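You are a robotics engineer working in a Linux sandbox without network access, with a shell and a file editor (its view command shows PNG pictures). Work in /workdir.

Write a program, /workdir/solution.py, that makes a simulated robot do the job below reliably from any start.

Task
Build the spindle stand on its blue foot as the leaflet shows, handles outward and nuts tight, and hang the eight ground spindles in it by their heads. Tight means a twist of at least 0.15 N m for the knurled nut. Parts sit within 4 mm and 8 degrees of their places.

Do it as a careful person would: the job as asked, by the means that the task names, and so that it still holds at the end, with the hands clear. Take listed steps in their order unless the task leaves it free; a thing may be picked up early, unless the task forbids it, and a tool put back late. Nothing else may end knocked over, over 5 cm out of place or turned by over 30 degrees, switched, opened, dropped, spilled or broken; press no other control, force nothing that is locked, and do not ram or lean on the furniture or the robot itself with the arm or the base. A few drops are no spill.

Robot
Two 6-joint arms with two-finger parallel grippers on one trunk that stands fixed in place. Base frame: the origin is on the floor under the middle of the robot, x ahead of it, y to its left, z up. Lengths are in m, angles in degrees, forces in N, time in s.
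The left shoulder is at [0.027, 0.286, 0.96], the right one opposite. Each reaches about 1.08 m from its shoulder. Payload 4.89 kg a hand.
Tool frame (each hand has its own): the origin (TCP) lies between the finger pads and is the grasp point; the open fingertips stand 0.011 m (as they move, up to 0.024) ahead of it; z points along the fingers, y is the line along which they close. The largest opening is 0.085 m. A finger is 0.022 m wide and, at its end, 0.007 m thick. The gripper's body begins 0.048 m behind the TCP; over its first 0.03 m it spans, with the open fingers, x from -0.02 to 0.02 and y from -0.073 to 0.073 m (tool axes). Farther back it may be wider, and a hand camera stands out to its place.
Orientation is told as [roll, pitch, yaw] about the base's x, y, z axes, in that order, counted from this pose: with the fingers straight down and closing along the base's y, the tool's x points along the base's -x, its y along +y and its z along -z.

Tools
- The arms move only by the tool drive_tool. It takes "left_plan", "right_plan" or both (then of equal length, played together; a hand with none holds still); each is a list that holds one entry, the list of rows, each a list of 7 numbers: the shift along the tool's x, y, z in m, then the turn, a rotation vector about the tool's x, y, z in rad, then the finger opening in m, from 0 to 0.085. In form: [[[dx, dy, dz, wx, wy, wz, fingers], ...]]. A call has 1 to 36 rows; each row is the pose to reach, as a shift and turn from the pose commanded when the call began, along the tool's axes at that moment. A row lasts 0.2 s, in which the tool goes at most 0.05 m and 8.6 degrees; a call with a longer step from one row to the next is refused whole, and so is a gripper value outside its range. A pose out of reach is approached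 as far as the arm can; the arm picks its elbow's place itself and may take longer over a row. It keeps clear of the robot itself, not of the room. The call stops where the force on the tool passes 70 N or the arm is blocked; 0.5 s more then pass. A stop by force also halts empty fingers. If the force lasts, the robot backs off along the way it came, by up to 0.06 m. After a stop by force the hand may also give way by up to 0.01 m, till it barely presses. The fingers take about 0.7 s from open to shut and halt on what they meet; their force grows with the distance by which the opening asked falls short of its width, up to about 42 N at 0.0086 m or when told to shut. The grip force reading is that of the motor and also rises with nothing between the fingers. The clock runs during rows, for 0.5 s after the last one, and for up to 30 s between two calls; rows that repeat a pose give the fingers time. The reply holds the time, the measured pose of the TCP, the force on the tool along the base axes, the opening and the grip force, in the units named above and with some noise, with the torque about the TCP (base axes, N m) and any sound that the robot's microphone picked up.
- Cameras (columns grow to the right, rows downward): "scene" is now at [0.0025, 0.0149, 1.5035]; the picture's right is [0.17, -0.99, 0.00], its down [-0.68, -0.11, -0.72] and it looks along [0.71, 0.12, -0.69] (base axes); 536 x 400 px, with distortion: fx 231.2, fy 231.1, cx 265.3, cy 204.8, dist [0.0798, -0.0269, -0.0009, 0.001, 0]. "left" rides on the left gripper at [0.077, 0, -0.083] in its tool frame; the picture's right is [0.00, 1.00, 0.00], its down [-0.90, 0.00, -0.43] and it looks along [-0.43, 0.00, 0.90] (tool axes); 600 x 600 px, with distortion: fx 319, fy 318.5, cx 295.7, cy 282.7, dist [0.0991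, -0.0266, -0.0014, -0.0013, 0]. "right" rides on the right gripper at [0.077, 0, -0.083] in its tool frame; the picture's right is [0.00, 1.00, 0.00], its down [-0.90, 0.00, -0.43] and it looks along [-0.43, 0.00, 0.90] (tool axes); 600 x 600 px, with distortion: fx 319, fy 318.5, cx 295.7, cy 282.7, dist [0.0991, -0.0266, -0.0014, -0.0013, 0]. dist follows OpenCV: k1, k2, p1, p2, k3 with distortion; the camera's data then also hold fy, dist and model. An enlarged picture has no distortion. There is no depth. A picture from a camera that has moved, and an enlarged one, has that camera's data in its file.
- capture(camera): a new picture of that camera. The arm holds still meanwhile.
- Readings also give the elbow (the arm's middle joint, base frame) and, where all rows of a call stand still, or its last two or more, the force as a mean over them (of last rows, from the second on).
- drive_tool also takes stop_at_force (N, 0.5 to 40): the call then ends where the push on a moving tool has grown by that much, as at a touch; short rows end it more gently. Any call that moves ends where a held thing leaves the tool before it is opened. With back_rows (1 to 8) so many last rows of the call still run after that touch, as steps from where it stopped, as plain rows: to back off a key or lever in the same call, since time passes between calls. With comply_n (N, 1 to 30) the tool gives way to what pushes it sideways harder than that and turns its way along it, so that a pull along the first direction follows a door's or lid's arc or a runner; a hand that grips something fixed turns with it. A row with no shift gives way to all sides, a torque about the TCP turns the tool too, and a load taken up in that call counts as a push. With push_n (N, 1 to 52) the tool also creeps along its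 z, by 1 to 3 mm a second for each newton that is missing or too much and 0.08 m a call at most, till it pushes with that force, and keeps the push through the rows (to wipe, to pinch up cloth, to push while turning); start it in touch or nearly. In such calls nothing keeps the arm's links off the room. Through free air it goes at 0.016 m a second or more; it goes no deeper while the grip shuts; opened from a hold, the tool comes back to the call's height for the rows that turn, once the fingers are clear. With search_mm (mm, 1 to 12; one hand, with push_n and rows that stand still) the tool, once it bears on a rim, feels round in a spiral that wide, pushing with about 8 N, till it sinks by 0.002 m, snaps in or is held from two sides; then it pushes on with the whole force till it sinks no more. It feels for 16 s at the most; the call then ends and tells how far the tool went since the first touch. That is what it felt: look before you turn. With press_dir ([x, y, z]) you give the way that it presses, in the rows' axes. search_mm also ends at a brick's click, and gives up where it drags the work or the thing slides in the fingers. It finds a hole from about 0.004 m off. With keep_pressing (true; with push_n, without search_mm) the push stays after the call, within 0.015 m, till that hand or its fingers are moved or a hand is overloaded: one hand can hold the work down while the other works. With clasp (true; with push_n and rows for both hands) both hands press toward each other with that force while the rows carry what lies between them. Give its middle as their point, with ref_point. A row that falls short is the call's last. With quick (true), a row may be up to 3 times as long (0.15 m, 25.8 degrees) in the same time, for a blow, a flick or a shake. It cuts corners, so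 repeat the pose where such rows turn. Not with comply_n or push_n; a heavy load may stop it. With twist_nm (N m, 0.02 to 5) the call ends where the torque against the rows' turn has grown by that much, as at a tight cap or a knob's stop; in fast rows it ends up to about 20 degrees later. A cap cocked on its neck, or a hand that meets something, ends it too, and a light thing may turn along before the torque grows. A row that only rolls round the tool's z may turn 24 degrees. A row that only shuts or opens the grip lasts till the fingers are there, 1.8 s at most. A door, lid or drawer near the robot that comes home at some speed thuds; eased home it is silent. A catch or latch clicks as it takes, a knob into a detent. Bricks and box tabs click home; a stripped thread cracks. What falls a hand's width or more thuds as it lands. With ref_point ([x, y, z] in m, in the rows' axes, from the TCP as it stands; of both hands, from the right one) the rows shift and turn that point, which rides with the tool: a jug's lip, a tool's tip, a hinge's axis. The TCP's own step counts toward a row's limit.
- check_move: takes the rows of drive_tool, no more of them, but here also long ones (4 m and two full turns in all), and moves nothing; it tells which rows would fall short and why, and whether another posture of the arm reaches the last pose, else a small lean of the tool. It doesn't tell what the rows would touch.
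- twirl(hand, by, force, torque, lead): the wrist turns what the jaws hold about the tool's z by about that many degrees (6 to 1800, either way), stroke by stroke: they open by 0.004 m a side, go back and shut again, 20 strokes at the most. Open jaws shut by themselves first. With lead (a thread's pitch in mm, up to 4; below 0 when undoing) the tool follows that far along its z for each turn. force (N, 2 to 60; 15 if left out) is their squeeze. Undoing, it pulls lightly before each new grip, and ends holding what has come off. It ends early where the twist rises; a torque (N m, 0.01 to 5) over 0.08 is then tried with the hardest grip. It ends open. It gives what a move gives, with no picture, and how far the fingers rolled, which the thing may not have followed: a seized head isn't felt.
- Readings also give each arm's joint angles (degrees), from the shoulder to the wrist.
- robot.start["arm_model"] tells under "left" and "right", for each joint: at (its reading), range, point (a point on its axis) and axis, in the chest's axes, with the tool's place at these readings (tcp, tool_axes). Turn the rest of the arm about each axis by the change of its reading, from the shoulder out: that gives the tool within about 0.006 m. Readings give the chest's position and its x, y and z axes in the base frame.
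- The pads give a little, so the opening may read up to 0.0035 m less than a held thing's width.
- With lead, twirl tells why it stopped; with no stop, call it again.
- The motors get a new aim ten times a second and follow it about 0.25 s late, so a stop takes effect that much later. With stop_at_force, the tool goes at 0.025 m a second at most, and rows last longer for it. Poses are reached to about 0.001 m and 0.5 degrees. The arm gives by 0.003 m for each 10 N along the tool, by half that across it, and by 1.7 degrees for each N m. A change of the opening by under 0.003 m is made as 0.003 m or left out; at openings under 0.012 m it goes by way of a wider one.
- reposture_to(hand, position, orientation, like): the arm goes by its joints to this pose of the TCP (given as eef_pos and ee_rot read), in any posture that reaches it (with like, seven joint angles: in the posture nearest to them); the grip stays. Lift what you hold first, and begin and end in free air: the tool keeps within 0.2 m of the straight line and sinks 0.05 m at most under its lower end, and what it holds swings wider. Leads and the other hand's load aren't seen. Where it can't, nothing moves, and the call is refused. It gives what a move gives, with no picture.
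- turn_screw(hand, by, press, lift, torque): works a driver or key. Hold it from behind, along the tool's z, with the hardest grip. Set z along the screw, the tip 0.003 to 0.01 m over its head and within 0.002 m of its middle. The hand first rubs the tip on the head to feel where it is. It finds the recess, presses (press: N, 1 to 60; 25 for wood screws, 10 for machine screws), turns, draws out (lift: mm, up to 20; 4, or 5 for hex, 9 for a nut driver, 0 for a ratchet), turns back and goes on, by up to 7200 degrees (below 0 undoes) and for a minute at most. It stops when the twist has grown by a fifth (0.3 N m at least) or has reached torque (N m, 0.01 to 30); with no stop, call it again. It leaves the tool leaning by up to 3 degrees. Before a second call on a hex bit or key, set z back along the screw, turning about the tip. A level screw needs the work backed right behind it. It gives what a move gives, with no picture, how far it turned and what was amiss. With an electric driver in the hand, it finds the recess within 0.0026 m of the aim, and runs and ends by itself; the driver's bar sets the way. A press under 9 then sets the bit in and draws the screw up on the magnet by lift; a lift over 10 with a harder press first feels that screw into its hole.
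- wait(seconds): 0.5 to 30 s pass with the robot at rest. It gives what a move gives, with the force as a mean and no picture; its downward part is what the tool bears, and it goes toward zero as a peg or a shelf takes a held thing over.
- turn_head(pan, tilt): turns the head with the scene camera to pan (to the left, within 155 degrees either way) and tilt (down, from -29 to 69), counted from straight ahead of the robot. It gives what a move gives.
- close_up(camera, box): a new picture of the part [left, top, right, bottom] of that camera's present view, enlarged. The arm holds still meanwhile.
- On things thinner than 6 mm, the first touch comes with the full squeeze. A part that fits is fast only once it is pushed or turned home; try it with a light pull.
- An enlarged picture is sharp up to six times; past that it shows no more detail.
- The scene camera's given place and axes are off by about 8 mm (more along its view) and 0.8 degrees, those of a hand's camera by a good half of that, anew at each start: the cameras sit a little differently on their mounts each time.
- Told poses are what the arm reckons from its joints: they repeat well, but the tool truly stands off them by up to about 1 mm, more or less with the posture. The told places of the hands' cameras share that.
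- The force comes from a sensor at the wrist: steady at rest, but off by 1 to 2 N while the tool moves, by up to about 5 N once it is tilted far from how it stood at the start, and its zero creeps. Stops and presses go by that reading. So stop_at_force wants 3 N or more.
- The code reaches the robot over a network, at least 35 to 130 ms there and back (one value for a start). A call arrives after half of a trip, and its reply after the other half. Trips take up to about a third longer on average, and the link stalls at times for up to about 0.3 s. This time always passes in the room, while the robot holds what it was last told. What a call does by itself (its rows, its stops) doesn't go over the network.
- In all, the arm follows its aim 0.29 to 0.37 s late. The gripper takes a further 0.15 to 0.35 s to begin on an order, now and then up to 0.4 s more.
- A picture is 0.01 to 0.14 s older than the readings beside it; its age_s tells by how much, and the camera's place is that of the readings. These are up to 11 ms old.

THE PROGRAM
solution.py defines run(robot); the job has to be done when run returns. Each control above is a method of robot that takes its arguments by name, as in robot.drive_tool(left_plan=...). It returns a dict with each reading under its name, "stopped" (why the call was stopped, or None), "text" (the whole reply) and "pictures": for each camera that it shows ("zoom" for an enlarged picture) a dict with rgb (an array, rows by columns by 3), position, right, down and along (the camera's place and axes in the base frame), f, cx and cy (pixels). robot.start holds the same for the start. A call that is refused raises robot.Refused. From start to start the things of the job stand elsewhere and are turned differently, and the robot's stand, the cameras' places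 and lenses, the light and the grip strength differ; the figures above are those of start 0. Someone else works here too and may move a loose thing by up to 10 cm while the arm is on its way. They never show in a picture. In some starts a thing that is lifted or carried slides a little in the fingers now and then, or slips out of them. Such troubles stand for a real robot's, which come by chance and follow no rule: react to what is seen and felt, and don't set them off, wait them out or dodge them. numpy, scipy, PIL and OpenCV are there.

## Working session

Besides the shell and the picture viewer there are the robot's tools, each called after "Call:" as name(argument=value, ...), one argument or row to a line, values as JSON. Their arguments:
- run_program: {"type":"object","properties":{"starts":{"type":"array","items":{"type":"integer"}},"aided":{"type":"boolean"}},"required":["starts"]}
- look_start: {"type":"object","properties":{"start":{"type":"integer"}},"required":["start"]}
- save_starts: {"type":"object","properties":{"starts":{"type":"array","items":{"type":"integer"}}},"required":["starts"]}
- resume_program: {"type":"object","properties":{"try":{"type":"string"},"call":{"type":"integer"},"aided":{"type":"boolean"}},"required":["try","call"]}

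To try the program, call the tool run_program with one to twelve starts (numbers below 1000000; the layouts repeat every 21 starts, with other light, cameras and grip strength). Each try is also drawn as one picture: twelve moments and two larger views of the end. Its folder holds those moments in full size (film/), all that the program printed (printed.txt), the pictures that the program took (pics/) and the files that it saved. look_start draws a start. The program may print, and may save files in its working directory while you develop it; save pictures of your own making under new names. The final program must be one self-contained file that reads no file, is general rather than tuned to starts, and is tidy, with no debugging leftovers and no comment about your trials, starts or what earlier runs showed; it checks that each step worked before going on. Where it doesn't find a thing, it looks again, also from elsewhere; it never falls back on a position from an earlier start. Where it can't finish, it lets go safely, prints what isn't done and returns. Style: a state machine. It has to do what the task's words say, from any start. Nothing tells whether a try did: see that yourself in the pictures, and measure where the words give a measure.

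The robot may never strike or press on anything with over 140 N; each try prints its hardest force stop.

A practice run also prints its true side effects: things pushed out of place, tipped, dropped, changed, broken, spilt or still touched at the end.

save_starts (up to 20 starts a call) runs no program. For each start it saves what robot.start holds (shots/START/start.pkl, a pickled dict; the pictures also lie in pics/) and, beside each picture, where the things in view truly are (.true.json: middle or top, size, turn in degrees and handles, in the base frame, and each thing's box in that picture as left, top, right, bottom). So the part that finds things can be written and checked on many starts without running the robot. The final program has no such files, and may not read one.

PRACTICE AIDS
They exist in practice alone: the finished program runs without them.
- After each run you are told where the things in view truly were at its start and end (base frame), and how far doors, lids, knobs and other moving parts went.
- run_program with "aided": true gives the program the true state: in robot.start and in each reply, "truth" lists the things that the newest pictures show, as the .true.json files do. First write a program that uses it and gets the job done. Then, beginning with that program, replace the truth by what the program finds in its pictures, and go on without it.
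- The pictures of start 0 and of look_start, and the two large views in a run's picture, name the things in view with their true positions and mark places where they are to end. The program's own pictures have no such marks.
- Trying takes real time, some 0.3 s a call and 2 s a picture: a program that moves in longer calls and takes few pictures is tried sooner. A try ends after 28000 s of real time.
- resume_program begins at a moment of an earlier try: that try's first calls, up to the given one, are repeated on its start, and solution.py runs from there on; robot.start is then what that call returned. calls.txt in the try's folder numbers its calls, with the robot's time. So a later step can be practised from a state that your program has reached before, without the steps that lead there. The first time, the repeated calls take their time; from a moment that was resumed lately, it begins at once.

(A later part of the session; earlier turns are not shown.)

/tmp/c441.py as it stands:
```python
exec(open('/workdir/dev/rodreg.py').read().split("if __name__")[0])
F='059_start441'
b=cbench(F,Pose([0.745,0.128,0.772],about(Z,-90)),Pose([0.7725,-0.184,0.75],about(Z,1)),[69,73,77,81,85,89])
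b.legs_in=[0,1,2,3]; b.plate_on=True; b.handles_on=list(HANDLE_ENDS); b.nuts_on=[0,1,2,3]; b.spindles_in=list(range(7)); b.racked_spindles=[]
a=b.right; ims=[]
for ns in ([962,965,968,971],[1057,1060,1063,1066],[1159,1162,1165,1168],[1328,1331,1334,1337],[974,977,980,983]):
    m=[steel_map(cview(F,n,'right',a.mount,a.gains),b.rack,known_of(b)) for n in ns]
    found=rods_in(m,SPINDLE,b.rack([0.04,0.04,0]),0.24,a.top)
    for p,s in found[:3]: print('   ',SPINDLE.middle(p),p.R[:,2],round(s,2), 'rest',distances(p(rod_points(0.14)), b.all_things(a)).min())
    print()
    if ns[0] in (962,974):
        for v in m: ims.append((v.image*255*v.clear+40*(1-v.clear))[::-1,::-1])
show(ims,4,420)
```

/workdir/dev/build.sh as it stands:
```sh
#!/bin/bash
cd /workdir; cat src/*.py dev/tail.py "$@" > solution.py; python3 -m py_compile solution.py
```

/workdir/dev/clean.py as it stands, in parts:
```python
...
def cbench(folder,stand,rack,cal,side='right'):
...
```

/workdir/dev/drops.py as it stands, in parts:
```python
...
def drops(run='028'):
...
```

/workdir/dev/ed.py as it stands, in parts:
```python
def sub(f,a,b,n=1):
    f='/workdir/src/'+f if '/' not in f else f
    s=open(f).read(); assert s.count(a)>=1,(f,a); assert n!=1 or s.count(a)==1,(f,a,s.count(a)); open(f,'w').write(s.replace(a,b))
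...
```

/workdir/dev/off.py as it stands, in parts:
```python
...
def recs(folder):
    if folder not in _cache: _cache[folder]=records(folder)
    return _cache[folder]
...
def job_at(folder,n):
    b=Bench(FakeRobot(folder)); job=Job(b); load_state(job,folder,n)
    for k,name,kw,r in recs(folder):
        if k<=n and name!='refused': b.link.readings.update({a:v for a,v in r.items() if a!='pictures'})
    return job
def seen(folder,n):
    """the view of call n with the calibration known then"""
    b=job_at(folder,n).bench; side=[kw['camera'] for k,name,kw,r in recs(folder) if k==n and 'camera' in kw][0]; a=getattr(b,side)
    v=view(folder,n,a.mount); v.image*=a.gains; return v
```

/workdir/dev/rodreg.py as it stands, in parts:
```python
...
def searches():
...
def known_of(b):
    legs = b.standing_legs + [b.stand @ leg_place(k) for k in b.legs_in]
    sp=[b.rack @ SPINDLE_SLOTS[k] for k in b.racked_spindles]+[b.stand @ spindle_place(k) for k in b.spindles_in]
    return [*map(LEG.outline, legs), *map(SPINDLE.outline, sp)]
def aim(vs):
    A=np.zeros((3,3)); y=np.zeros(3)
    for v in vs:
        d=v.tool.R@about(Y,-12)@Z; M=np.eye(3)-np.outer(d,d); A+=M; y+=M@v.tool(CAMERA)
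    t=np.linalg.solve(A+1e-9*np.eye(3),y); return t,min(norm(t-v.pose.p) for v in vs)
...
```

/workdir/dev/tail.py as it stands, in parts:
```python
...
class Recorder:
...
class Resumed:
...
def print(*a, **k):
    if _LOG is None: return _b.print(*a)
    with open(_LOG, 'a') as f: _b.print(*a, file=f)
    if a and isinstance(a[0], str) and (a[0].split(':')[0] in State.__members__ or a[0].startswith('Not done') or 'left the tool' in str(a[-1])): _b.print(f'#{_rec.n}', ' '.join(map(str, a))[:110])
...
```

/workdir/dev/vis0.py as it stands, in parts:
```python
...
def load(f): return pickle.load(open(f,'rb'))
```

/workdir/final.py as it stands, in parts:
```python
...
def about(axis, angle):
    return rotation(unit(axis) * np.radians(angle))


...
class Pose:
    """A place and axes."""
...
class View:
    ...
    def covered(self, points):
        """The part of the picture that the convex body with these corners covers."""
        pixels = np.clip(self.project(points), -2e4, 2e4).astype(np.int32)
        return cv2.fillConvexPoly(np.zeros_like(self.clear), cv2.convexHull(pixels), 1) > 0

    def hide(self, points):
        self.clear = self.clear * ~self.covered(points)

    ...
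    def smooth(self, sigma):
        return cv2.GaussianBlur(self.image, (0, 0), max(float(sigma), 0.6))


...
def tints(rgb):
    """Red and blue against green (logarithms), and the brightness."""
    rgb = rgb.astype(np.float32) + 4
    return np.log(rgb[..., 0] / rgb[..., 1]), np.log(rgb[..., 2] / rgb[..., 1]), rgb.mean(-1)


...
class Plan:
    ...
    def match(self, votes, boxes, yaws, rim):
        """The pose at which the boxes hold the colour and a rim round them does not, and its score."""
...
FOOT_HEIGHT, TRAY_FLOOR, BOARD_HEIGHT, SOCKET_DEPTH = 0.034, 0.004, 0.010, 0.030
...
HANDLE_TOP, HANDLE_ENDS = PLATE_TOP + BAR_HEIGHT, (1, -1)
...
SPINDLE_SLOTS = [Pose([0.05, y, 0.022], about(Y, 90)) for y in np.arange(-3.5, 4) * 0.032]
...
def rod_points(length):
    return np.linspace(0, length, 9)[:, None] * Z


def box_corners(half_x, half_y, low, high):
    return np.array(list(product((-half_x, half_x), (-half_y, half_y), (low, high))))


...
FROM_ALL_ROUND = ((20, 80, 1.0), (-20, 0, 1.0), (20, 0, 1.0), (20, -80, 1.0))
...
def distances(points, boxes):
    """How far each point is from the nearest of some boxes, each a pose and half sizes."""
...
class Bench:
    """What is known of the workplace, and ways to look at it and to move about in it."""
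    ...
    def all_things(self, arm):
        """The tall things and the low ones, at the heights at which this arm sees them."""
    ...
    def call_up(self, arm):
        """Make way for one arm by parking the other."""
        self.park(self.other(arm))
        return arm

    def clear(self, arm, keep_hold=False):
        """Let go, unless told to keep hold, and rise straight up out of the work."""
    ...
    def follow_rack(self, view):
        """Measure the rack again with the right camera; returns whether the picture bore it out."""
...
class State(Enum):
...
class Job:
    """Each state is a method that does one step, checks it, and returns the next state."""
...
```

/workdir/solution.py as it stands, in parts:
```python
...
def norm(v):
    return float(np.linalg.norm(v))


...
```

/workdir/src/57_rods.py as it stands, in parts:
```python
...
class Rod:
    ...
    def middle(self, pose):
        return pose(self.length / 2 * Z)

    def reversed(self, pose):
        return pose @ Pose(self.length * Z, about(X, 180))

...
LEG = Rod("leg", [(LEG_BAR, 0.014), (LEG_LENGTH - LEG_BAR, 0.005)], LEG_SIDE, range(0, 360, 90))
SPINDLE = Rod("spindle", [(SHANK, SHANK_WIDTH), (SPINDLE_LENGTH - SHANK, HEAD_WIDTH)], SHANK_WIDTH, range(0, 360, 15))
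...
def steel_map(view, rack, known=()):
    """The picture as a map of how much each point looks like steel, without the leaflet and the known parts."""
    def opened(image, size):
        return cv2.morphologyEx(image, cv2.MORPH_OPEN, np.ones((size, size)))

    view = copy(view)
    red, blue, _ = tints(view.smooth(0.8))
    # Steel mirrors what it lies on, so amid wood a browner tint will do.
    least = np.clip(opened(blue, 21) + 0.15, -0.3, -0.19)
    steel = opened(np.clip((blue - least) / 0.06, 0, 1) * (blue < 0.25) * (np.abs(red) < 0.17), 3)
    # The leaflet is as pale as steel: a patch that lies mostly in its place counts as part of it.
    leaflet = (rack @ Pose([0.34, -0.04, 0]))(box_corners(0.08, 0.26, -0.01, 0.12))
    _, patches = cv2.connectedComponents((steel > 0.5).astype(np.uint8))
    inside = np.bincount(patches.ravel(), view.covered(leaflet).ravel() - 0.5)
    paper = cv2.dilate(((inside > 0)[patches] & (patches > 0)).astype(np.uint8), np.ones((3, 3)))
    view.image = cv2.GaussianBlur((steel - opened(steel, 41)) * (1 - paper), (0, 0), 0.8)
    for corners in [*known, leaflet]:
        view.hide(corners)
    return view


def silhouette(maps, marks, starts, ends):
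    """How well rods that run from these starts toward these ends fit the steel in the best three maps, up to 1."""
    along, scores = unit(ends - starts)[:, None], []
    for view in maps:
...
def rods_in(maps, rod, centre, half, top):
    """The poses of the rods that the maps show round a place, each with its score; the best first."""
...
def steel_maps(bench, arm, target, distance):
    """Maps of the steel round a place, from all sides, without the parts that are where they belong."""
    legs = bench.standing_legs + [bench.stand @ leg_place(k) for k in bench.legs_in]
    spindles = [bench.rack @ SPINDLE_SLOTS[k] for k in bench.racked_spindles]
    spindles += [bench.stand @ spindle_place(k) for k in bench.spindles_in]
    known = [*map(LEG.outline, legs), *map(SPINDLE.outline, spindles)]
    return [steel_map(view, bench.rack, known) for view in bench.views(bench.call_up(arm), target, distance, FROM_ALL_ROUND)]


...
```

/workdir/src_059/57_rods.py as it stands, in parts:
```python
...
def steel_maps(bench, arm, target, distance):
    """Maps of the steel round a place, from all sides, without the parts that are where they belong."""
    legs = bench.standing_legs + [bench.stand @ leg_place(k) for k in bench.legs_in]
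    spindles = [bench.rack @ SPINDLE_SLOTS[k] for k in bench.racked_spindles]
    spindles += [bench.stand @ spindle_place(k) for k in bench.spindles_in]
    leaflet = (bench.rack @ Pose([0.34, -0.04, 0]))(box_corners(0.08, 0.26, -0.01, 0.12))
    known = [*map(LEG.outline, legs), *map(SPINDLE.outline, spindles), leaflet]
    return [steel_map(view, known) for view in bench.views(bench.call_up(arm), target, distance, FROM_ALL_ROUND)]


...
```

View /workdir/pics/m.png

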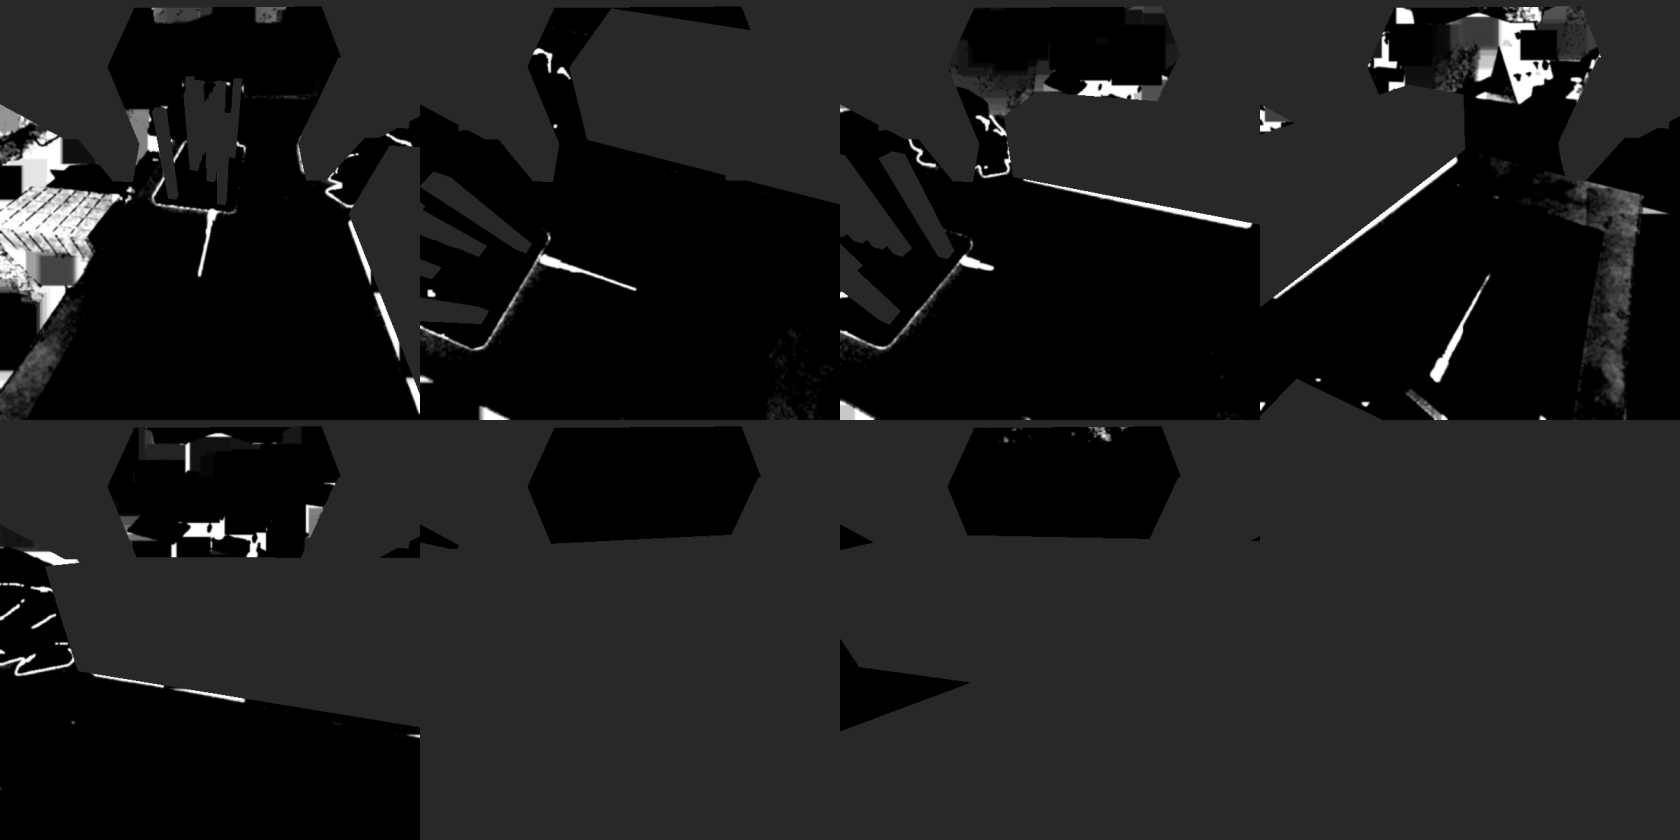

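```bash
cd /workdir && cp src_059/57_rods.py src_059/70_spindles.py src/ && python3 - <<'E'
exec(open('dev/ed.py').read())
sub('57_rods.py','''    view = copy(view)
    red, blue, _ = tints(view.smooth(0.8))
    steel = np.clip((blue + 0.19) / 0.06, 0, 1) * (blue < 0.25) * (np.abs(red) < 0.17)
    steel = cv2.morphologyEx(steel, cv2.MORPH_OPEN, np.ones((3, 3))) - cv2.morphologyEx(steel, cv2.MORPH_OPEN, np.ones((41, 41)))
    view.image = cv2.GaussianBlur(steel, (0, 0), 0.8)
    for corners in known:
        view.hide(corners)
    return view
''','''    def opened(image, size):
        return cv2.morphologyEx(image, cv2.MORPH_OPEN, np.ones((size, size)))

    view = copy(view)
    red, blue, _ = tints(view.smooth(0.8))
    # Steel mirrors what it lies on, so amid wood a browner tint will do.
    least = np.clip(opened(blue, 21) + 0.15, -0.3, -0.19)
    steel = np.clip((blue - least) / 0.06, 0, 1) * (blue < 0.25) * (np.abs(red) < 0.17)
    view.image = cv2.GaussianBlur(opened(steel, 3) - opened(steel, 41), (0, 0), 0.8)
    for corners in known:
        view.hide(corners)
    return view


def without_leaflet(steel, rack):
    """Take the leaflet, which is as pale as steel, out of a map: its place, and patches that reach out of that."""
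    place, around = ((rack @ Pose([0.34, -0.04, 0]))(box_corners(depth, 0.26, -0.01, 0.12)) for depth in (0.08, 0.135))
    _, patches = cv2.connectedComponents((steel.image > 0.1).astype(np.uint8))
    steel.image[np.isin(patches, patches[steel.covered(place)]) & steel.covered(around)] = 0
    steel.hide(place)
    return steel
''')
sub('57_rods.py','''    leaflet = (bench.rack @ Pose([0.34, -0.04, 0]))(box_corners(0.08, 0.26, -0.01, 0.12))
    known = [*map(LEG.outline, legs), *map(SPINDLE.outline, spindles), leaflet]
    return [steel_map(view, known) for view in bench.views(bench.call_up(arm), target, distance, FROM_ALL_ROUND)]''',
'''    known = [*map(LEG.outline, legs), *map(SPINDLE.outline, spindles)]
    views = bench.views(bench.call_up(arm), target, distance, FROM_ALL_ROUND)
    return [without_leaflet(steel_map(view, known), bench.rack) for view in views]''')
E
sed -i "s/m=\[steel_map(cview(F,n,'right',a.mount,a.gains),b.rack,known_of(b)) for n in ns\]/m=[without_leaflet(steel_map(cview(F,n,'right',a.mount,a.gains),known_of(b)),b.rack) for n in ns]/" /tmp/c441.py; python3 /tmp/c441.py
cat > /tmp/reg.py <<'E'
exec(open('/workdir/dev/rodreg.py').read().split("if __name__")[0]); exec(open('/workdir/dev/drops.py').read())
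def old_map(view, known, rack):
    view = copy(view)
    red, blue, _ = tints(view.smooth(0.8))
    steel = np.clip((blue + 0.19) / 0.06, 0, 1) * (blue < 0.25) * (np.abs(red) < 0.17)
    steel = cv2.morphologyEx(steel, cv2.MORPH_OPEN, np.ones((3, 3))) - cv2.morphologyEx(steel, cv2.MORPH_OPEN, np.ones((41, 41)))
    view.image = cv2.GaussianBlur(steel, (0, 0), 0.8)
    for corners in known+[(rack @ Pose([0.34, -0.04, 0]))(box_corners(0.08, 0.26, -0.01, 0.12))]: view.hide(corners)
    return view
S=[s for s in pickle.load(open('/tmp/searches.pkl','rb')) if len(s['caps'])>=3 and int(s['folder'][:3])>=29]
S=[s for s in S if not (s['folder'] in ('029_start66','029_start72') and s['n']%3)]
part=int(sys.argv[1]); out=[]; lastf=None
for s in S[part::2]:
    if s['folder']!=lastf: _cache.clear(); lastf=s['folder']
    b=job_at(s['folder'],s['n']).bench; a=getattr(b,s['side']); rod=LEG if s['kind']=='legs' else SPINDLE
    vs=[seen(s['folder'],k) for k in s['caps']]; t,d=aim(vs); half=0.24 if d>0.3 else 0.07
    res={}
    for nm,mk in (('old',lambda v:old_map(v,known_of(b),b.rack)),('new',lambda v:without_leaflet(steel_map(v,known_of(b)),b.rack))):
        found=rods_in([mk(v) for v in vs],rod,t,half,a.top)
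        res[nm]=[(rod.middle(p),p.R[:,2],sc) for p,sc in found if p(rod_points(rod.length))[:,2].min()>a.top-0.012 and distances(p(rod_points(rod.length)),b.all_things(a)).min()<0.025]
    out.append(dict(s,half=half,res=res))
    pickle.dump(out,open(f'/tmp/reg{part}.pkl','wb'))
print('done',len(out))
E
export OMP_NUM_THREADS=1 OPENBLAS_NUM_THREADS=1; (timeout 2400 python3 /tmp/reg.py 0 > /tmp/reg0.txt 2>&1 &) ; (timeout 2400 python3 /tmp/reg.py 1 > /tmp/reg1.txt 2>&1 &); sleep 420; cat /tmp/reg?.txt; python3 -c "
import pickle
print([len(pickle.load(open(f'/tmp/reg{k}.pkl','rb'))) for k in (0,1)])"
```

```text
cal [ 0.0016 -0.0021  0.0027 -0.003  -0.      0.0031] [0.9534 1.     1.0568] [0.7436 0.1286 0.7735] -89.73823398352246 0.0002867741233435385
    [ 0.7873 -0.0786  0.7549] [-0.0409  0.9986  0.0326] 0.63 rest 0.0016024315279951212
    [ 0.6378 -0.1455  0.8931] [-0.2818  0.9427 -0.1784] 0.13 rest 0.11747283985511328
    [ 0.6399 -0.2208  0.7739] [ 0.0071 -0.9999  0.0075] 0.13 rest 0.033874125575643926

    [ 0.7875 -0.0786  0.7554] [-0.0439  0.9989  0.0168] 0.64 rest 0.0017878544666918433
    [ 0.6768 -0.234   0.8205] [ 0.3028 -0.8778  0.3712] 0.16 rest 0.04648533076298801
    [ 0.6745 -0.1486  0.8446] [ 0.6589 -0.1778  0.731 ] 0.15 rest 0.05389192048975486

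    [ 0.7873 -0.0787  0.7553] [-0.0427  0.9988  0.025 ] 0.63 rest 0.0016413326547530943
    [ 0.7858 -0.0439  0.7546] [ 0.1863 -0.7189 -0.6697] 0.37 rest 0.0
    [ 0.7085 -0.2297  0.8633] [-0.4469  0.6976 -0.5601] 0.18 rest 0.07001875966406092

    [ 0.7871 -0.0788  0.755 ] [-0.0422  0.9985  0.0344] 0.63 rest 0.0014706263828594551
    [ 0.709  -0.2338  0.8622] [-0.4667  0.6135 -0.637 ] 0.19 rest 0.06451192007560827
    [ 0.7192 -0.064   0.8976] [ 0.5361 -0.8337  0.1326] 0.09 rest 0.024751242188660903


[87, 58]
```

```bash
cd /workdir; cmp solution.py final_059.py && echo same; cat /tmp/reg?.txt; pgrep -f reg.py; cat > /tmp/cmp.py <<'E'
import pickle,numpy as np
np.set_printoptions(precision=3,suppress=True)
R=sum([pickle.load(open(f'/tmp/reg{k}.pkl','rb')) for k in (0,1)],[]); print(len(R))
from collections import Counter
c=Counter(); errs={'old':[],'new':[]}
for s in sorted(R,key=lambda s:(s['folder'],s['n'])):
    T=[np.array(t['centre']) for t in s['truth'] if t['centre'][2]>0.7 and not (s['kind']=='spindles' and abs(t['centre'][2]-0.772)<0.0015)]
    thr=0.3 if s['half']>0.1 else 0.42; k=2 if s['half']>0.1 else 1
    st={}
    for nm in ('old','new'):
        f=[x for x in s['res'][nm][:k] if x[2]>thr]
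        d=[min([np.linalg.norm(x[0]-t) for t in T] or [9]) for x in f]
        st[nm]=(f,d)
    o,n=st['old'],st['new']
    if s['aided']:
        for nm in st:
            f,d=st[nm]; c[nm,s['half'],'hit' if d and min(d)<0.03 else 'false' if d else 'none']+=1
        if s['half']<0.1 and o[1] and n[1] and o[1][0]<0.03 and n[1][0]<0.03:
            errs['old'].append(o[1][0]); errs['new'].append(n[1][0])
    same=len(o[0])==len(n[0]) and all(np.linalg.norm(a[0]-b[0])<(0.02 if k==2 else 0.004) and a[1]@b[1]>0.9 for a,b in zip(o[0],n[0]))
    first=o[0] and n[0] and np.linalg.norm(o[0][0][0]-n[0][0][0])<(0.02 if k==2 else 0.004) and (k==2 or o[0][0][1]@n[0][0][1]>0.9)
    if not same and not first:
        fmt=lambda q:[(x[0].round(3).tolist(),x[1].round(1).tolist(),round(float(x[2]),2),round(float(d),3)) for x,d in zip(*q)]
        print(s['folder'],s['n'],s['kind'],s['half'],'\n   old',fmt(o),'\n   new',fmt(n))
print(sorted(c.items())); print({k:(len(v),np.mean(v).round(4),np.max(v).round(4)) for k,v in errs.items()})
E
python3 /tmp/cmp.py
```

```text
same
done 95
21142
21144
167
029_start65 766 spindles 0.24 
   old [([1.007, 0.077, 0.785], [0.5, 0.5, -0.7], 0.33, 9.0), ([1.052, -0.019, 0.746], [0.0, -1.0, 0.0], 0.31, 9.0)] 
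   new []
029_start65 813 spindles 0.24 
   old [([0.975, 0.056, 0.8], [-0.6, -0.5, 0.6], 0.32, 9.0), ([1.055, -0.017, 0.743], [0.1, -1.0, 0.0], 0.32, 9.0)] 
   new []
029_start65 863 spindles 0.24 
   old [([1.052, -0.02, 0.746], [0.0, -1.0, 0.0], 0.31, 9.0)] 
   new [([0.977, 0.058, 0.8], [-0.6, -0.5, 0.6], 0.32, 9.0)]
029_start65 911 spindles 0.24 
   old [([1.055, -0.015, 0.742], [0.0, -1.0, 0.1], 0.32, 9.0), ([0.982, 0.063, 0.793], [-0.6, -0.5, 0.6], 0.32, 9.0)] 
   new [([1.01, 0.079, 0.783], [0.5, 0.5, -0.7], 0.33, 9.0), ([0.976, 0.057, 0.8], [-0.6, -0.5, 0.6], 0.32, 9.0)]
029_start71 345 spindles 0.24 
   old [([0.883, -0.008, 0.776], [1.0, -0.1, 0.1], 0.88, 0.001), ([0.793, -0.033, 0.756], [-0.1, -1.0, -0.0], 0.62, 0.001)] 
   new [([0.793, -0.033, 0.757], [0.1, 1.0, 0.0], 0.92, 0.002), ([0.883, -0.008, 0.776], [1.0, -0.1, 0.1], 0.92, 0.002)]
029_start74 407 spindles 0.24 
   old [([0.983, 0.195, 0.781], [-0.2, -0.8, 0.6], 0.35, 0.249)] 
   new [([0.76, 0.212, 0.891], [0.0, 1.0, -0.1], 0.38, 0.009)]
029_start74 617 spindles 0.24 
   old [] 
   new [([0.761, 0.211, 0.891], [0.0, 1.0, -0.1], 0.36, 0.006)]
029_start74 736 spindles 0.24 
   old [([1.028, 0.254, 0.793], [0.7, -0.1, -0.7], 0.49, 0.321), ([0.728, 0.321, 0.89], [-0.5, 0.9, 0.1], 0.48, 0.001)] 
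   new [([0.729, 0.32, 0.89], [-0.5, 0.9, 0.1], 0.55, 0.0), ([1.027, 0.254, 0.794], [0.7, -0.1, -0.7], 0.49, 0.319)]
044_start329 902 spindles 0.07 
   old [([0.804, 0.008, 0.772], [0.9, -0.1, -0.3], 0.8, 0.004)] 
   new [([0.805, 0.006, 0.776], [1.0, -0.1, -0.2], 0.94, 0.001)]
[(('new', 0.07, 'false'), 1), (('new', 0.07, 'hit'), 39), (('new', 0.24, 'false'), 6), (('new', 0.24, 'hit'), 31), (('new', 0.24, 'none'), 10), (('old', 0.07, 'false'), 1), (('old', 0.07, 'hit'), 39), (('old', 0.24, 'false'), 9), (('old', 0.24, 'hit'), 29), (('old', 0.24, 'none'), 9)]
{'old': (39, np.float64(0.0023), np.float64(0.0039)), 'new': (39, np.float64(0.0022), np.float64(0.004))}
```

```bash
cd /workdir && cat > /tmp/slots.py <<'E'
exec(open('/workdir/dev/rodreg.py').read().split("if __name__")[0])
def old_map(view):
    view = copy(view)
    red, blue, _ = tints(view.smooth(0.8))
    steel = np.clip((blue + 0.19) / 0.06, 0, 1) * (blue < 0.25) * (np.abs(red) < 0.17)
    steel = cv2.morphologyEx(steel, cv2.MORPH_OPEN, np.ones((3, 3))) - cv2.morphologyEx(steel, cv2.MORPH_OPEN, np.ones((41, 41)))
    view.image = cv2.GaussianBlur(steel, (0, 0), 0.8); return view
def score(steel, bed):
    slides = np.outer(np.arange(-0.008, 0.009, 0.002), Z)
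    return silhouette([steel], SPINDLE.marks, bed(slides), bed(slides + Z)).max()
for f in sorted(glob.glob('/workdir/runs/0[34][0459]_start*/log.txt')):
    folder=f.split('/')[-2]; _cache.clear()
    hits=[(int(m[1]),eval(m[2])) for m in (re.match(r'#(\d+) slots (\[\[.*)',l) for l in open(f)) if m]
    if not hits: continue
    res={'old':[[],[],[]],'new':[[],[],[]]}
    for n,logged in hits[::3]:
        n=[k for k,name,kw,r in recs(folder) if name=='capture' and kw['camera']=='right' and k<=n][-1]
        b=job_at(folder,n).bench; v=seen(folder,n); b.follow_rack(v); beds=[b.rack@s for s in SPINDLE_SLOTS]
        occ=np.array(logged[0])>0.4
        for nm,st in (('old',old_map(v)),('new',steel_map(v,[]))):
            a=np.array([[score(st,bed),score(st,SPINDLE.reversed(bed))] for bed in beds])
            res[nm][0]+=list(a[occ,0]); res[nm][1]+=list(a[~occ,0]); res[nm][2]+=list(a[occ,0]-a[occ,1])
    print(folder,*[f"{nm}: full>={min(r[0] or [9]):.2f} empty<={max(r[1] or [-9]):.2f} dir>={min(r[2] or [9]):.3f} med {np.median(r[2]):.3f} |" for nm,r in res.items()],flush=True)
E
timeout 500 python3 /tmp/slots.py; cat /tmp/reg?.txt
```

```text
030_start100 old: full>=0.74 empty<=0.00 dir>=0.036 med 0.089 | new: full>=0.86 empty<=0.00 dir>=0.094 med 0.136 |
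030_start101 old: full>=0.58 empty<=0.00 dir>=0.018 med 0.061 | new: full>=0.67 empty<=0.00 dir>=0.047 med 0.108 |
030_start102 old: full>=0.62 empty<=0.00 dir>=0.033 med 0.070 | new: full>=0.73 empty<=0.00 dir>=0.055 med 0.115 |
030_start103 old: full>=0.63 empty<=0.00 dir>=0.007 med 0.060 | new: full>=0.78 empty<=0.00 dir>=0.081 med 0.122 |
030_start104 old: full>=0.66 empty<=0.00 dir>=0.005 med 0.064 | new: full>=0.80 empty<=0.00 dir>=0.066 med 0.128 |
030_start105 old: full>=0.62 empty<=0.00 dir>=0.009 med 0.073 | new: full>=0.78 empty<=0.00 dir>=0.076 med 0.118 |
030_start106 old: full>=0.74 empty<=0.00 dir>=0.026 med 0.102 | new: full>=0.83 empty<=0.00 dir>=0.082 med 0.124 |
030_start108 old: full>=0.61 empty<=0.00 dir>=0.012 med 0.051 | new: full>=0.74 empty<=0.00 dir>=0.065 med 0.108 |
030_start109 old: full>=0.70 empty<=0.00 dir>=0.013 med 0.083 | new: full>=0.85 empty<=0.00 dir>=0.072 med 0.127 |
030_start110 old: full>=0.69 empty<=0.00 dir>=0.016 med 0.089 | new: full>=0.84 empty<=0.00 dir>=0.088 med 0.133 |
030_start111 old: full>=0.58 empty<=0.00 dir>=0.012 med 0.097 | new: full>=0.67 empty<=0.00 dir>=0.043 med 0.116 |
039_start127 old: full>=0.54 empty<=0.00 dir>=0.001 med 0.102 | new: full>=0.57 empty<=0.00 dir>=0.016 med 0.129 |
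039_start131 old: full>=0.81 empty<=0.00 dir>=0.066 med 0.124 | new: full>=0.90 empty<=0.00 dir>=0.118 med 0.147 |
039_start132 old: full>=0.75 empty<=0.00 dir>=0.040 med 0.097 | new: full>=0.91 empty<=0.00 dir>=0.115 med 0.134 |
039_start134 old: full>=0.68 empty<=0.00 dir>=0.022 med 0.076 | new: full>=0.85 empty<=0.00 dir>=0.072 med 0.120 |
039_start136 old: full>=0.67 empty<=0.00 dir>=0.013 med 0.075 | new: full>=0.80 empty<=0.00 dir>=0.072 med 0.122 |
039_start137 old: full>=0.67 empty<=0.00 dir>=0.025 med 0.075 | new: full>=0.79 empty<=0.00 dir>=0.077 med 0.097 |
039_start138 old: full>=0.76 empty<=0.00 dir>=0.056 med 0.105 | new: full>=0.89 empty<=0.00 dir>=0.117 med 0.144 |
039_start139 old: full>=0.62 empty<=0.00 dir>=0.014 med 0.066 | new: full>=0.77 empty<=0.00 dir>=0.074 med 0.112 |
039_start140 old: full>=0.73 empty<=0.09 dir>=0.023 med 0.089 | new: full>=0.91 empty<=0.08 dir>=0.105 med 0.135 |
039_start141 old: full>=0.59 empty<=0.00 dir>=0.001 med 0.047 | new: full>=0.69 empty<=0.00 dir>=0.042 med 0.100 |
039_start143 old: full>=0.58 empty<=0.00 dir>=0.001 med 0.038 | new: full>=0.71 empty<=0.00 dir>=0.038 med 0.086 |
039_start144 old: full>=0.75 empty<=0.00 dir>=0.050 med 0.094 | new: full>=0.90 empty<=0.00 dir>=0.108 med 0.143 |
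040_start206 old: full>=0.63 empty<=0.00 dir>=0.002 med 0.069 | new: full>=0.77 empty<=0.00 dir>=0.063 med 0.119 |
040_start207 old: full>=0.71 empty<=0.00 dir>=0.046 med 0.099 | new: full>=0.86 empty<=0.00 dir>=0.103 med 0.136 |
040_start210 old: full>=0.60 empty<=0.00 dir>=0.015 med 0.083 | new: full>=0.71 empty<=0.00 dir>=0.060 med 0.132 |
040_start211 old: full>=0.68 empty<=0.00 dir>=0.030 med 0.084 | new: full>=0.86 empty<=0.00 dir>=0.101 med 0.141 |
040_start212 old: full>=0.73 empty<=0.00 dir>=0.026 med 0.081 | new: full>=0.89 empty<=0.00 dir>=0.096 med 0.132 |
040_start213 old: full>=0.61 empty<=0.00 dir>=0.015 med 0.081 | new: full>=0.76 empty<=0.00 dir>=0.063 med 0.118 |
040_start215 old: full>=0.69 empty<=0.00 dir>=0.024 med 0.085 | new: full>=0.82 empty<=0.00 dir>=0.082 med 0.132 |
040_start221 old: full>=0.63 empty<=0.00 dir>=0.018 med 0.079 | new: full>=0.76 empty<=0.00 dir>=0.070 med 0.103 |
044_start327 old: full>=0.69 empty<=0.00 dir>=0.036 med 0.104 | new: full>=0.89 empty<=0.00 dir>=0.115 med 0.140 |
044_start328 old: full>=0.73 empty<=0.00 dir>=0.031 med 0.097 | new: full>=0.87 empty<=0.00 dir>=0.091 med 0.138 |
044_start329 old: full>=0.71 empty<=0.00 dir>=0.018 med 0.080 | new: full>=0.85 empty<=0.00 dir>=0.076 med 0.125 |
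044_start330 old: full>=0.68 empty<=0.00 dir>=0.013 med 0.072 | new: full>=0.85 empty<=0.00 dir>=0.081 med 0.134 |
044_start331 old: full>=0.63 empty<=0.00 dir>=0.015 med 0.066 | new: full>=0.77 empty<=0.00 dir>=0.070 med 0.108 |
044_start332 old: full>=0.57 empty<=0.00 dir>=0.014 med 0.118 | new: full>=0.67 empty<=0.00 dir>=0.041 med 0.149 |
044_start333 old: full>=0.70 empty<=0.00 dir>=0.030 med 0.100 | new: full>=0.84 empty<=0.00 dir>=0.099 med 0.130 |
044_start334 old: full>=0.73 empty<=0.00 dir>=0.026 med 0.090 | new: full>=0.85 empty<=0.00 dir>=0.096 med 0.134 |
044_start335 old: full>=0.67 empty<=0.00 dir>=0.009 med 0.048 | new: full>=0.82 empty<=0.00 dir>=0.062 med 0.114 |
044_start336 old: full>=0.63 empty<=0.00 dir>=0.020 med 0.061 | new: full>=0.75 empty<=0.00 dir>=0.065 med 0.119 |
044_start337 old: full>=0.79 empty<=0.00 dir>=0.057 med 0.110 | new: full>=0.90 empty<=0.00 dir>=0.108 med 0.144 |
044_start338 old: full>=0.63 empty<=0.00 dir>=0.016 med 0.065 | new: full>=0.78 empty<=0.00 dir>=0.068 med 0.120 |
done 95
```

Call:
save_starts(
  starts=[441],
)

```text
shots/441: start.pkl, pics/000_scene.true.json, pics/000_right.true.json, pics/000_left.true.json
```

```bash
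cd /workdir && pkill -f reg.py; cat > /tmp/d441.py <<'E'
exec(open('/workdir/dev/clean.py').read()); note=lambda *a:None
F='059_start441'
r=cbench(F,Pose([0.745,0.128,0.772],about(Z,-90)),Pose([0.7725,-0.184,0.75],about(Z,1)),[69,73,77,81,85,89])
l=cbench(F,Pose([0.812,0.118,0.772],about(Z,-110)),Pose([0.7725,-0.184,0.75],about(Z,1)),[18,22,26,30,33,37],'left')
pickle.dump(dict(arms=[(a.mount,a.gains,a.top) for a in (l.left,r.right)]),open('/workdir/dev/s441.pkl','wb'))
E
python3 /tmp/d441.py; cat > dev/r441.py <<'E'
def run(robot):
    global _rec
    r = Resumed.__new__(Resumed); r._r = robot; r.now = robot.start; r.Refused = robot.Refused
    r.start = pickle.load(open('/workdir/shots/441/start.pkl', 'rb'))
    _rec = Recorder(r); b = Bench(_rec); b.link.readings.update(r.now); job = Job(b)
    for a, s in zip((b.left, b.right), pickle.load(open('/workdir/dev/s441.pkl', 'rb'))['arms']): a.mount, a.gains, a.top = s
    b.stand = Pose([0.744, 0.1287, b.left.top + FOOT_HEIGHT], about(Z, -89.8)); b.rack = Pose([0.7725, -0.184, b.right.top + BOARD_HEIGHT], about(Z, 1)); b.front = 0.592
    b.legs_in = [0, 1, 2, 3]; b.plate_on = True; b.handles_on = list(HANDLE_ENDS); b.nuts_on = [0, 1, 2, 3]; b.nuts_tight = [0, 1, 2, 3]
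    b.spindles_in = list(range(5)); b.racked_spindles = [0, 1]; b.right.opening = 0; b.right.last_grasp = b.right.pose
    job.foot_placed = job.right_calibrated = job.legs_found = True; job.least_lacking = 3
    job.failures = [State.PASS_SPINDLE]; job.state = State.RECOVER
    job.run()
E
dev/build.sh dev/r441.py; ls shots/441
```

```text
cal [ 0.0016 -0.0021  0.0027 -0.003  -0.      0.0031] [0.9534 1.     1.0568] [0.7436 0.1286 0.7735] -89.73823398352246 0.0002867741233435385
cal [-0.0014 -0.0006 -0.0064 -0.0007  0.0019 -0.0008] [1.014  1.     1.0237] [0.8117 0.1193 0.7733] -109.72034428554397 0.0002643238716749557
pics
start.pkl
```

Call:
resume_program(
  try="059_start441",
  call=692,
  aided=true,
)

```text
start 441: the program ran to its end; ended at 2105 s after 250 calls; force stops 0; side effects: none; picture: runs/061_start441/film.png
truly, at the start (base frame, m): stand foot middle [0.812, 0.118, 0.757], turned -110.0 degrees; hole plate middle [0.883, 0.45, 0.775], turned -84.0 degrees; lifting handle middle [0.703, 0.542, 0.754], turned -136.0 degrees; lifting handle middle [0.737, 0.363, 0.754], turned -84.0 degrees; stand leg middle [0.77, -0.094, 0.83], turned -89.0 degrees; stand leg middle [0.772, -0.154, 0.83], turned -89.0 degrees; stand leg middle [0.773, -0.214, 0.83], turned -89.0 degrees; stand leg middle [0.775, -0.274, 0.83], turned -89.0 degrees; ground spindle middle [0.89, -0.069, 0.772], turned -89.0 degrees; ground spindle middle [0.89, -0.101, 0.772], turned -89.0 degrees; ground spindle middle [0.891, -0.133, 0.772], turned -89.0 degrees; ground spindle middle [0.892, -0.165, 0.772], turned -89.0 degrees; ground spindle middle [0.893, -0.197, 0.772], turned -89.0 degrees; ground spindle middle [0.893, -0.229, 0.772], turned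 -89.0 degrees; ground spindle middle [0.894, -0.261, 0.772], turned -89.0 degrees; ground spindle middle [0.895, -0.293, 0.772], turned -89.0 degrees
truly, at the end (base frame, m): stand foot middle [0.745, 0.129, 0.757], turned -90.0 degrees; hole plate middle [0.744, 0.129, 0.877], turned -90.0 degrees; lifting handle middle [0.744, 0.239, 0.884], turned 90.0 degrees; lifting handle middle [0.744, 0.018, 0.884], turned -90.0 degrees; stand leg middle [0.795, 0.224, 0.824], turned 0.0 degrees; stand leg middle [0.795, 0.034, 0.824], turned -1.0 degrees; stand leg middle [0.695, 0.223, 0.824], turned -1.0 degrees; stand leg middle [0.695, 0.033, 0.824], turned -92.0 degrees; ground spindle middle [0.766, 0.183, 0.836], turned 0.0 degrees; ground spindle middle [0.766, 0.147, 0.836], turned 11.0 degrees; ground spindle middle [0.767, 0.11, 0.836], turned 4.0 degrees; ground spindle middle [0.766, 0.074, 0.836], turned 2.0 degrees; ground spindle middle [0.723, 0.183, 0.836], turned 3.0 degrees; ground spindle middle [0.722, 0.075, 0.836], turned 34.0 degrees; ground spindle middle [0.723, 0.147, 0.836], turned 1.0 degrees; ground spindle middle [0.723, 0.111, 0.836], turned 4.0 degrees
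#63 PICK_UP_SPINDLE: there is no way to take hold of the spindle
```

```bash
cd /workdir && cp final_059.py solution.py; cut -c1-200 runs/060_start441/log.txt | head -90
```

```text
cut: runs/060_start441/log.txt: No such file or directory
```

```bash
cd /workdir; cmp solution.py final_059.py && echo same; grep -vE "^#[0-9]+ +(hangs|hole|down|hung|both|offered|spindle in|rack by|slots)" runs/061_start441/log.txt | cut -c1-260 | head -70
```

```text
same
== #0 RECOVER t=1674 real=1765 cpu=1
#6 rack [ 0.7725 -0.184   0.7493] 2.0 0.913
#11 stand by yellow 0.7634 [0.7436 0.1308 0.8793] -89.8307 0.8158
#13 nut on stud [ 0.1693  0.3947 -0.2213] 0.9342 1.0
#13 nut on stud [0.7027 0.1084 1.7651] 0.9342 1.0
#15 nut on stud [-0.2787 -0.1123  1.4964] 0.9067 1.0
#15 nut on stud [ 0.6456 -0.7212  4.4189] 0.8816 1.0
#15 review [0, 1, 2, 3] True [-1, 1] [0, 1, 2, 3] [0, 1, 2, 3] [0, 1, 2, 3, 4]
== #15 FETCH_SPINDLE t=1694 real=1779 cpu=2
== #19 PICK_UP_SPINDLE t=1700 real=1783 cpu=3
#33 spindles [(array([ 0.7872, -0.0788,  0.7551]), array([-0.0413,  0.999 ,  0.0154]), np.float64(0.64)), (array([ 0.7026, -0.2736,  0.8535]), array([-0.3535, -0.7953, -0.4925]), np.float64(0.15))]
#44 spindles [(array([ 0.7732, -0.0545,  0.7771]), array([ 0.4997,  0.0661, -0.8637]), np.float64(0.52)), (array([ 0.8062, -0.1114,  0.8696]), array([-0.0172,  0.9997,  0.0162]), np.float64(0.17))]
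#58 spindles [(array([1.0695, 0.0992, 0.7822]), array([-0.9081,  0.1783,  0.379 ]), np.float64(0.36)), (array([0.6249, 0.0798, 0.829 ]), array([0.554 , 0.5772, 0.5999]), np.float64(0.31)), (array([ 0.77  , -0.0185,  0.801 ]), array([ 0.336 ,  0.1444, -0.9307])
#63 spindles [(array([1.0751, 0.1618, 0.8392]), array([ 0.9033,  0.1546, -0.4002]), np.float64(0.8)), (array([1.092 , 0.0931, 0.786 ]), array([ 0.7985, -0.2443, -0.5502]), np.float64(0.77)), (array([1.0944, 0.119 , 0.7366]), array([ 0.9752, -0.1804, -0.1279]),
#63 there is no way to take hold of the spindle
PICK_UP_SPINDLE: there is no way to take hold of the spindle
== #63 RECOVER t=1776 real=1880 cpu=50
#69 rack [ 0.7712 -0.1823  0.7493] 2.0 0.9298
#74 stand by yellow 0.8065 [0.7435 0.1308 0.8793] -89.8328 0.8772
#76 nut on stud [ 0.1641  0.3753 -0.0433] 0.9474 1.0
#76 nut on stud [ 0.6666 -0.2224  0.6277] 0.9079 1.0
#78 nut on stud [ 0.0134 -0.1233  0.7236] 0.9211 1.0
#78 nut on stud [ 0.6648 -0.7377  4.6117] 0.9079 1.0
#78 review [0, 1, 2, 3] True [-1, 1] [0, 1, 2, 3] [0, 1, 2, 3] [0, 1, 2, 3, 4]
== #78 FETCH_SPINDLE t=1828 real=1911 cpu=51
#85 spindle close [ 3.3594 -1.3455  0.    ] 0.7778
== #89 PASS_SPINDLE t=1844 real=1923 cpu=52
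== #100 HANG_SPINDLE t=1860 real=1937 cpu=52
== #112 FETCH_SPINDLE t=1880 real=1961 cpu=53
#119 spindle close [ 3.2617 -1.3433  0.    ] 0.6667
== #123 PASS_SPINDLE t=1897 real=1974 cpu=53
== #137 HANG_SPINDLE t=1916 real=1994 cpu=53
== #149 FETCH_SPINDLE t=1936 real=2021 cpu=54
== #154 PICK_UP_SPINDLE t=1942 real=2026 cpu=54
#168 spindles [(array([ 0.7874, -0.0785,  0.7547]), array([-0.0405,  0.999 ,  0.0201]), np.float64(0.63)), (array([ 0.7627, -0.0641,  0.7985]), array([-0.449 , -0.2268,  0.8643]), np.float64(0.33)), (array([ 0.7074, -0.231 ,  0.862 ]), array([ 0.4428, -0.6453,
#179 spindles [(array([ 0.7736, -0.0523,  0.7755]), array([ 0.5061,  0.0896, -0.8578]), np.float64(0.58))]
#191 spindles [(array([ 0.7875, -0.0779,  0.753 ]), array([-0.0434,  0.9974,  0.0577]), np.float64(0.56)), (array([0.7878, 0.004 , 0.752 ]), array([ 0.03  ,  0.9991, -0.0311]), np.float64(0.34))]
#191 move rod right [-0.0149  0.      0.1206] [-0.0172  0.3953 -0.9184] [ 0.9387 -0.0653  0.7864] [ 0.3419  0.0094 -0.9397]
#200 set down [ 0.4594 -1.1474  1.4415] [ 2.3 -1.3 -1.2]
== #202 FETCH_SPINDLE t=2036 real=2112 cpu=67
#210 spindle close [-3.1803 -1.3983  0.    ] 0.8333
== #216 PASS_SPINDLE t=2055 real=2126 cpu=67
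== #227 HANG_SPINDLE t=2071 real=2140 cpu=68
== #239 INSPECT t=2091 real=2166 cpu=68
#244 stand by yellow 0.7915 [0.7435 0.1309 0.8793] -89.8989 0.8021
#246 nut on stud [ 0.3125  0.6941 -0.4223] 0.9342 1.0
#246 nut on stud [ 0.642  -0.0456  0.057 ] 0.9342 1.0
#248 nut on stud [-0.0207 -0.1087  0.4499] 0.9342 1.0
#248 nut on stud [ 0.4349 -0.6944 -0.1698] 0.8421 1.0
#248 review [0, 1, 2, 3] True [-1, 1] [0, 1, 2, 3] [0, 1, 2, 3] [0, 1, 2, 3, 4, 5, 6, 7]
== #248 FINISH t=2101 real=2174 cpu=69
```

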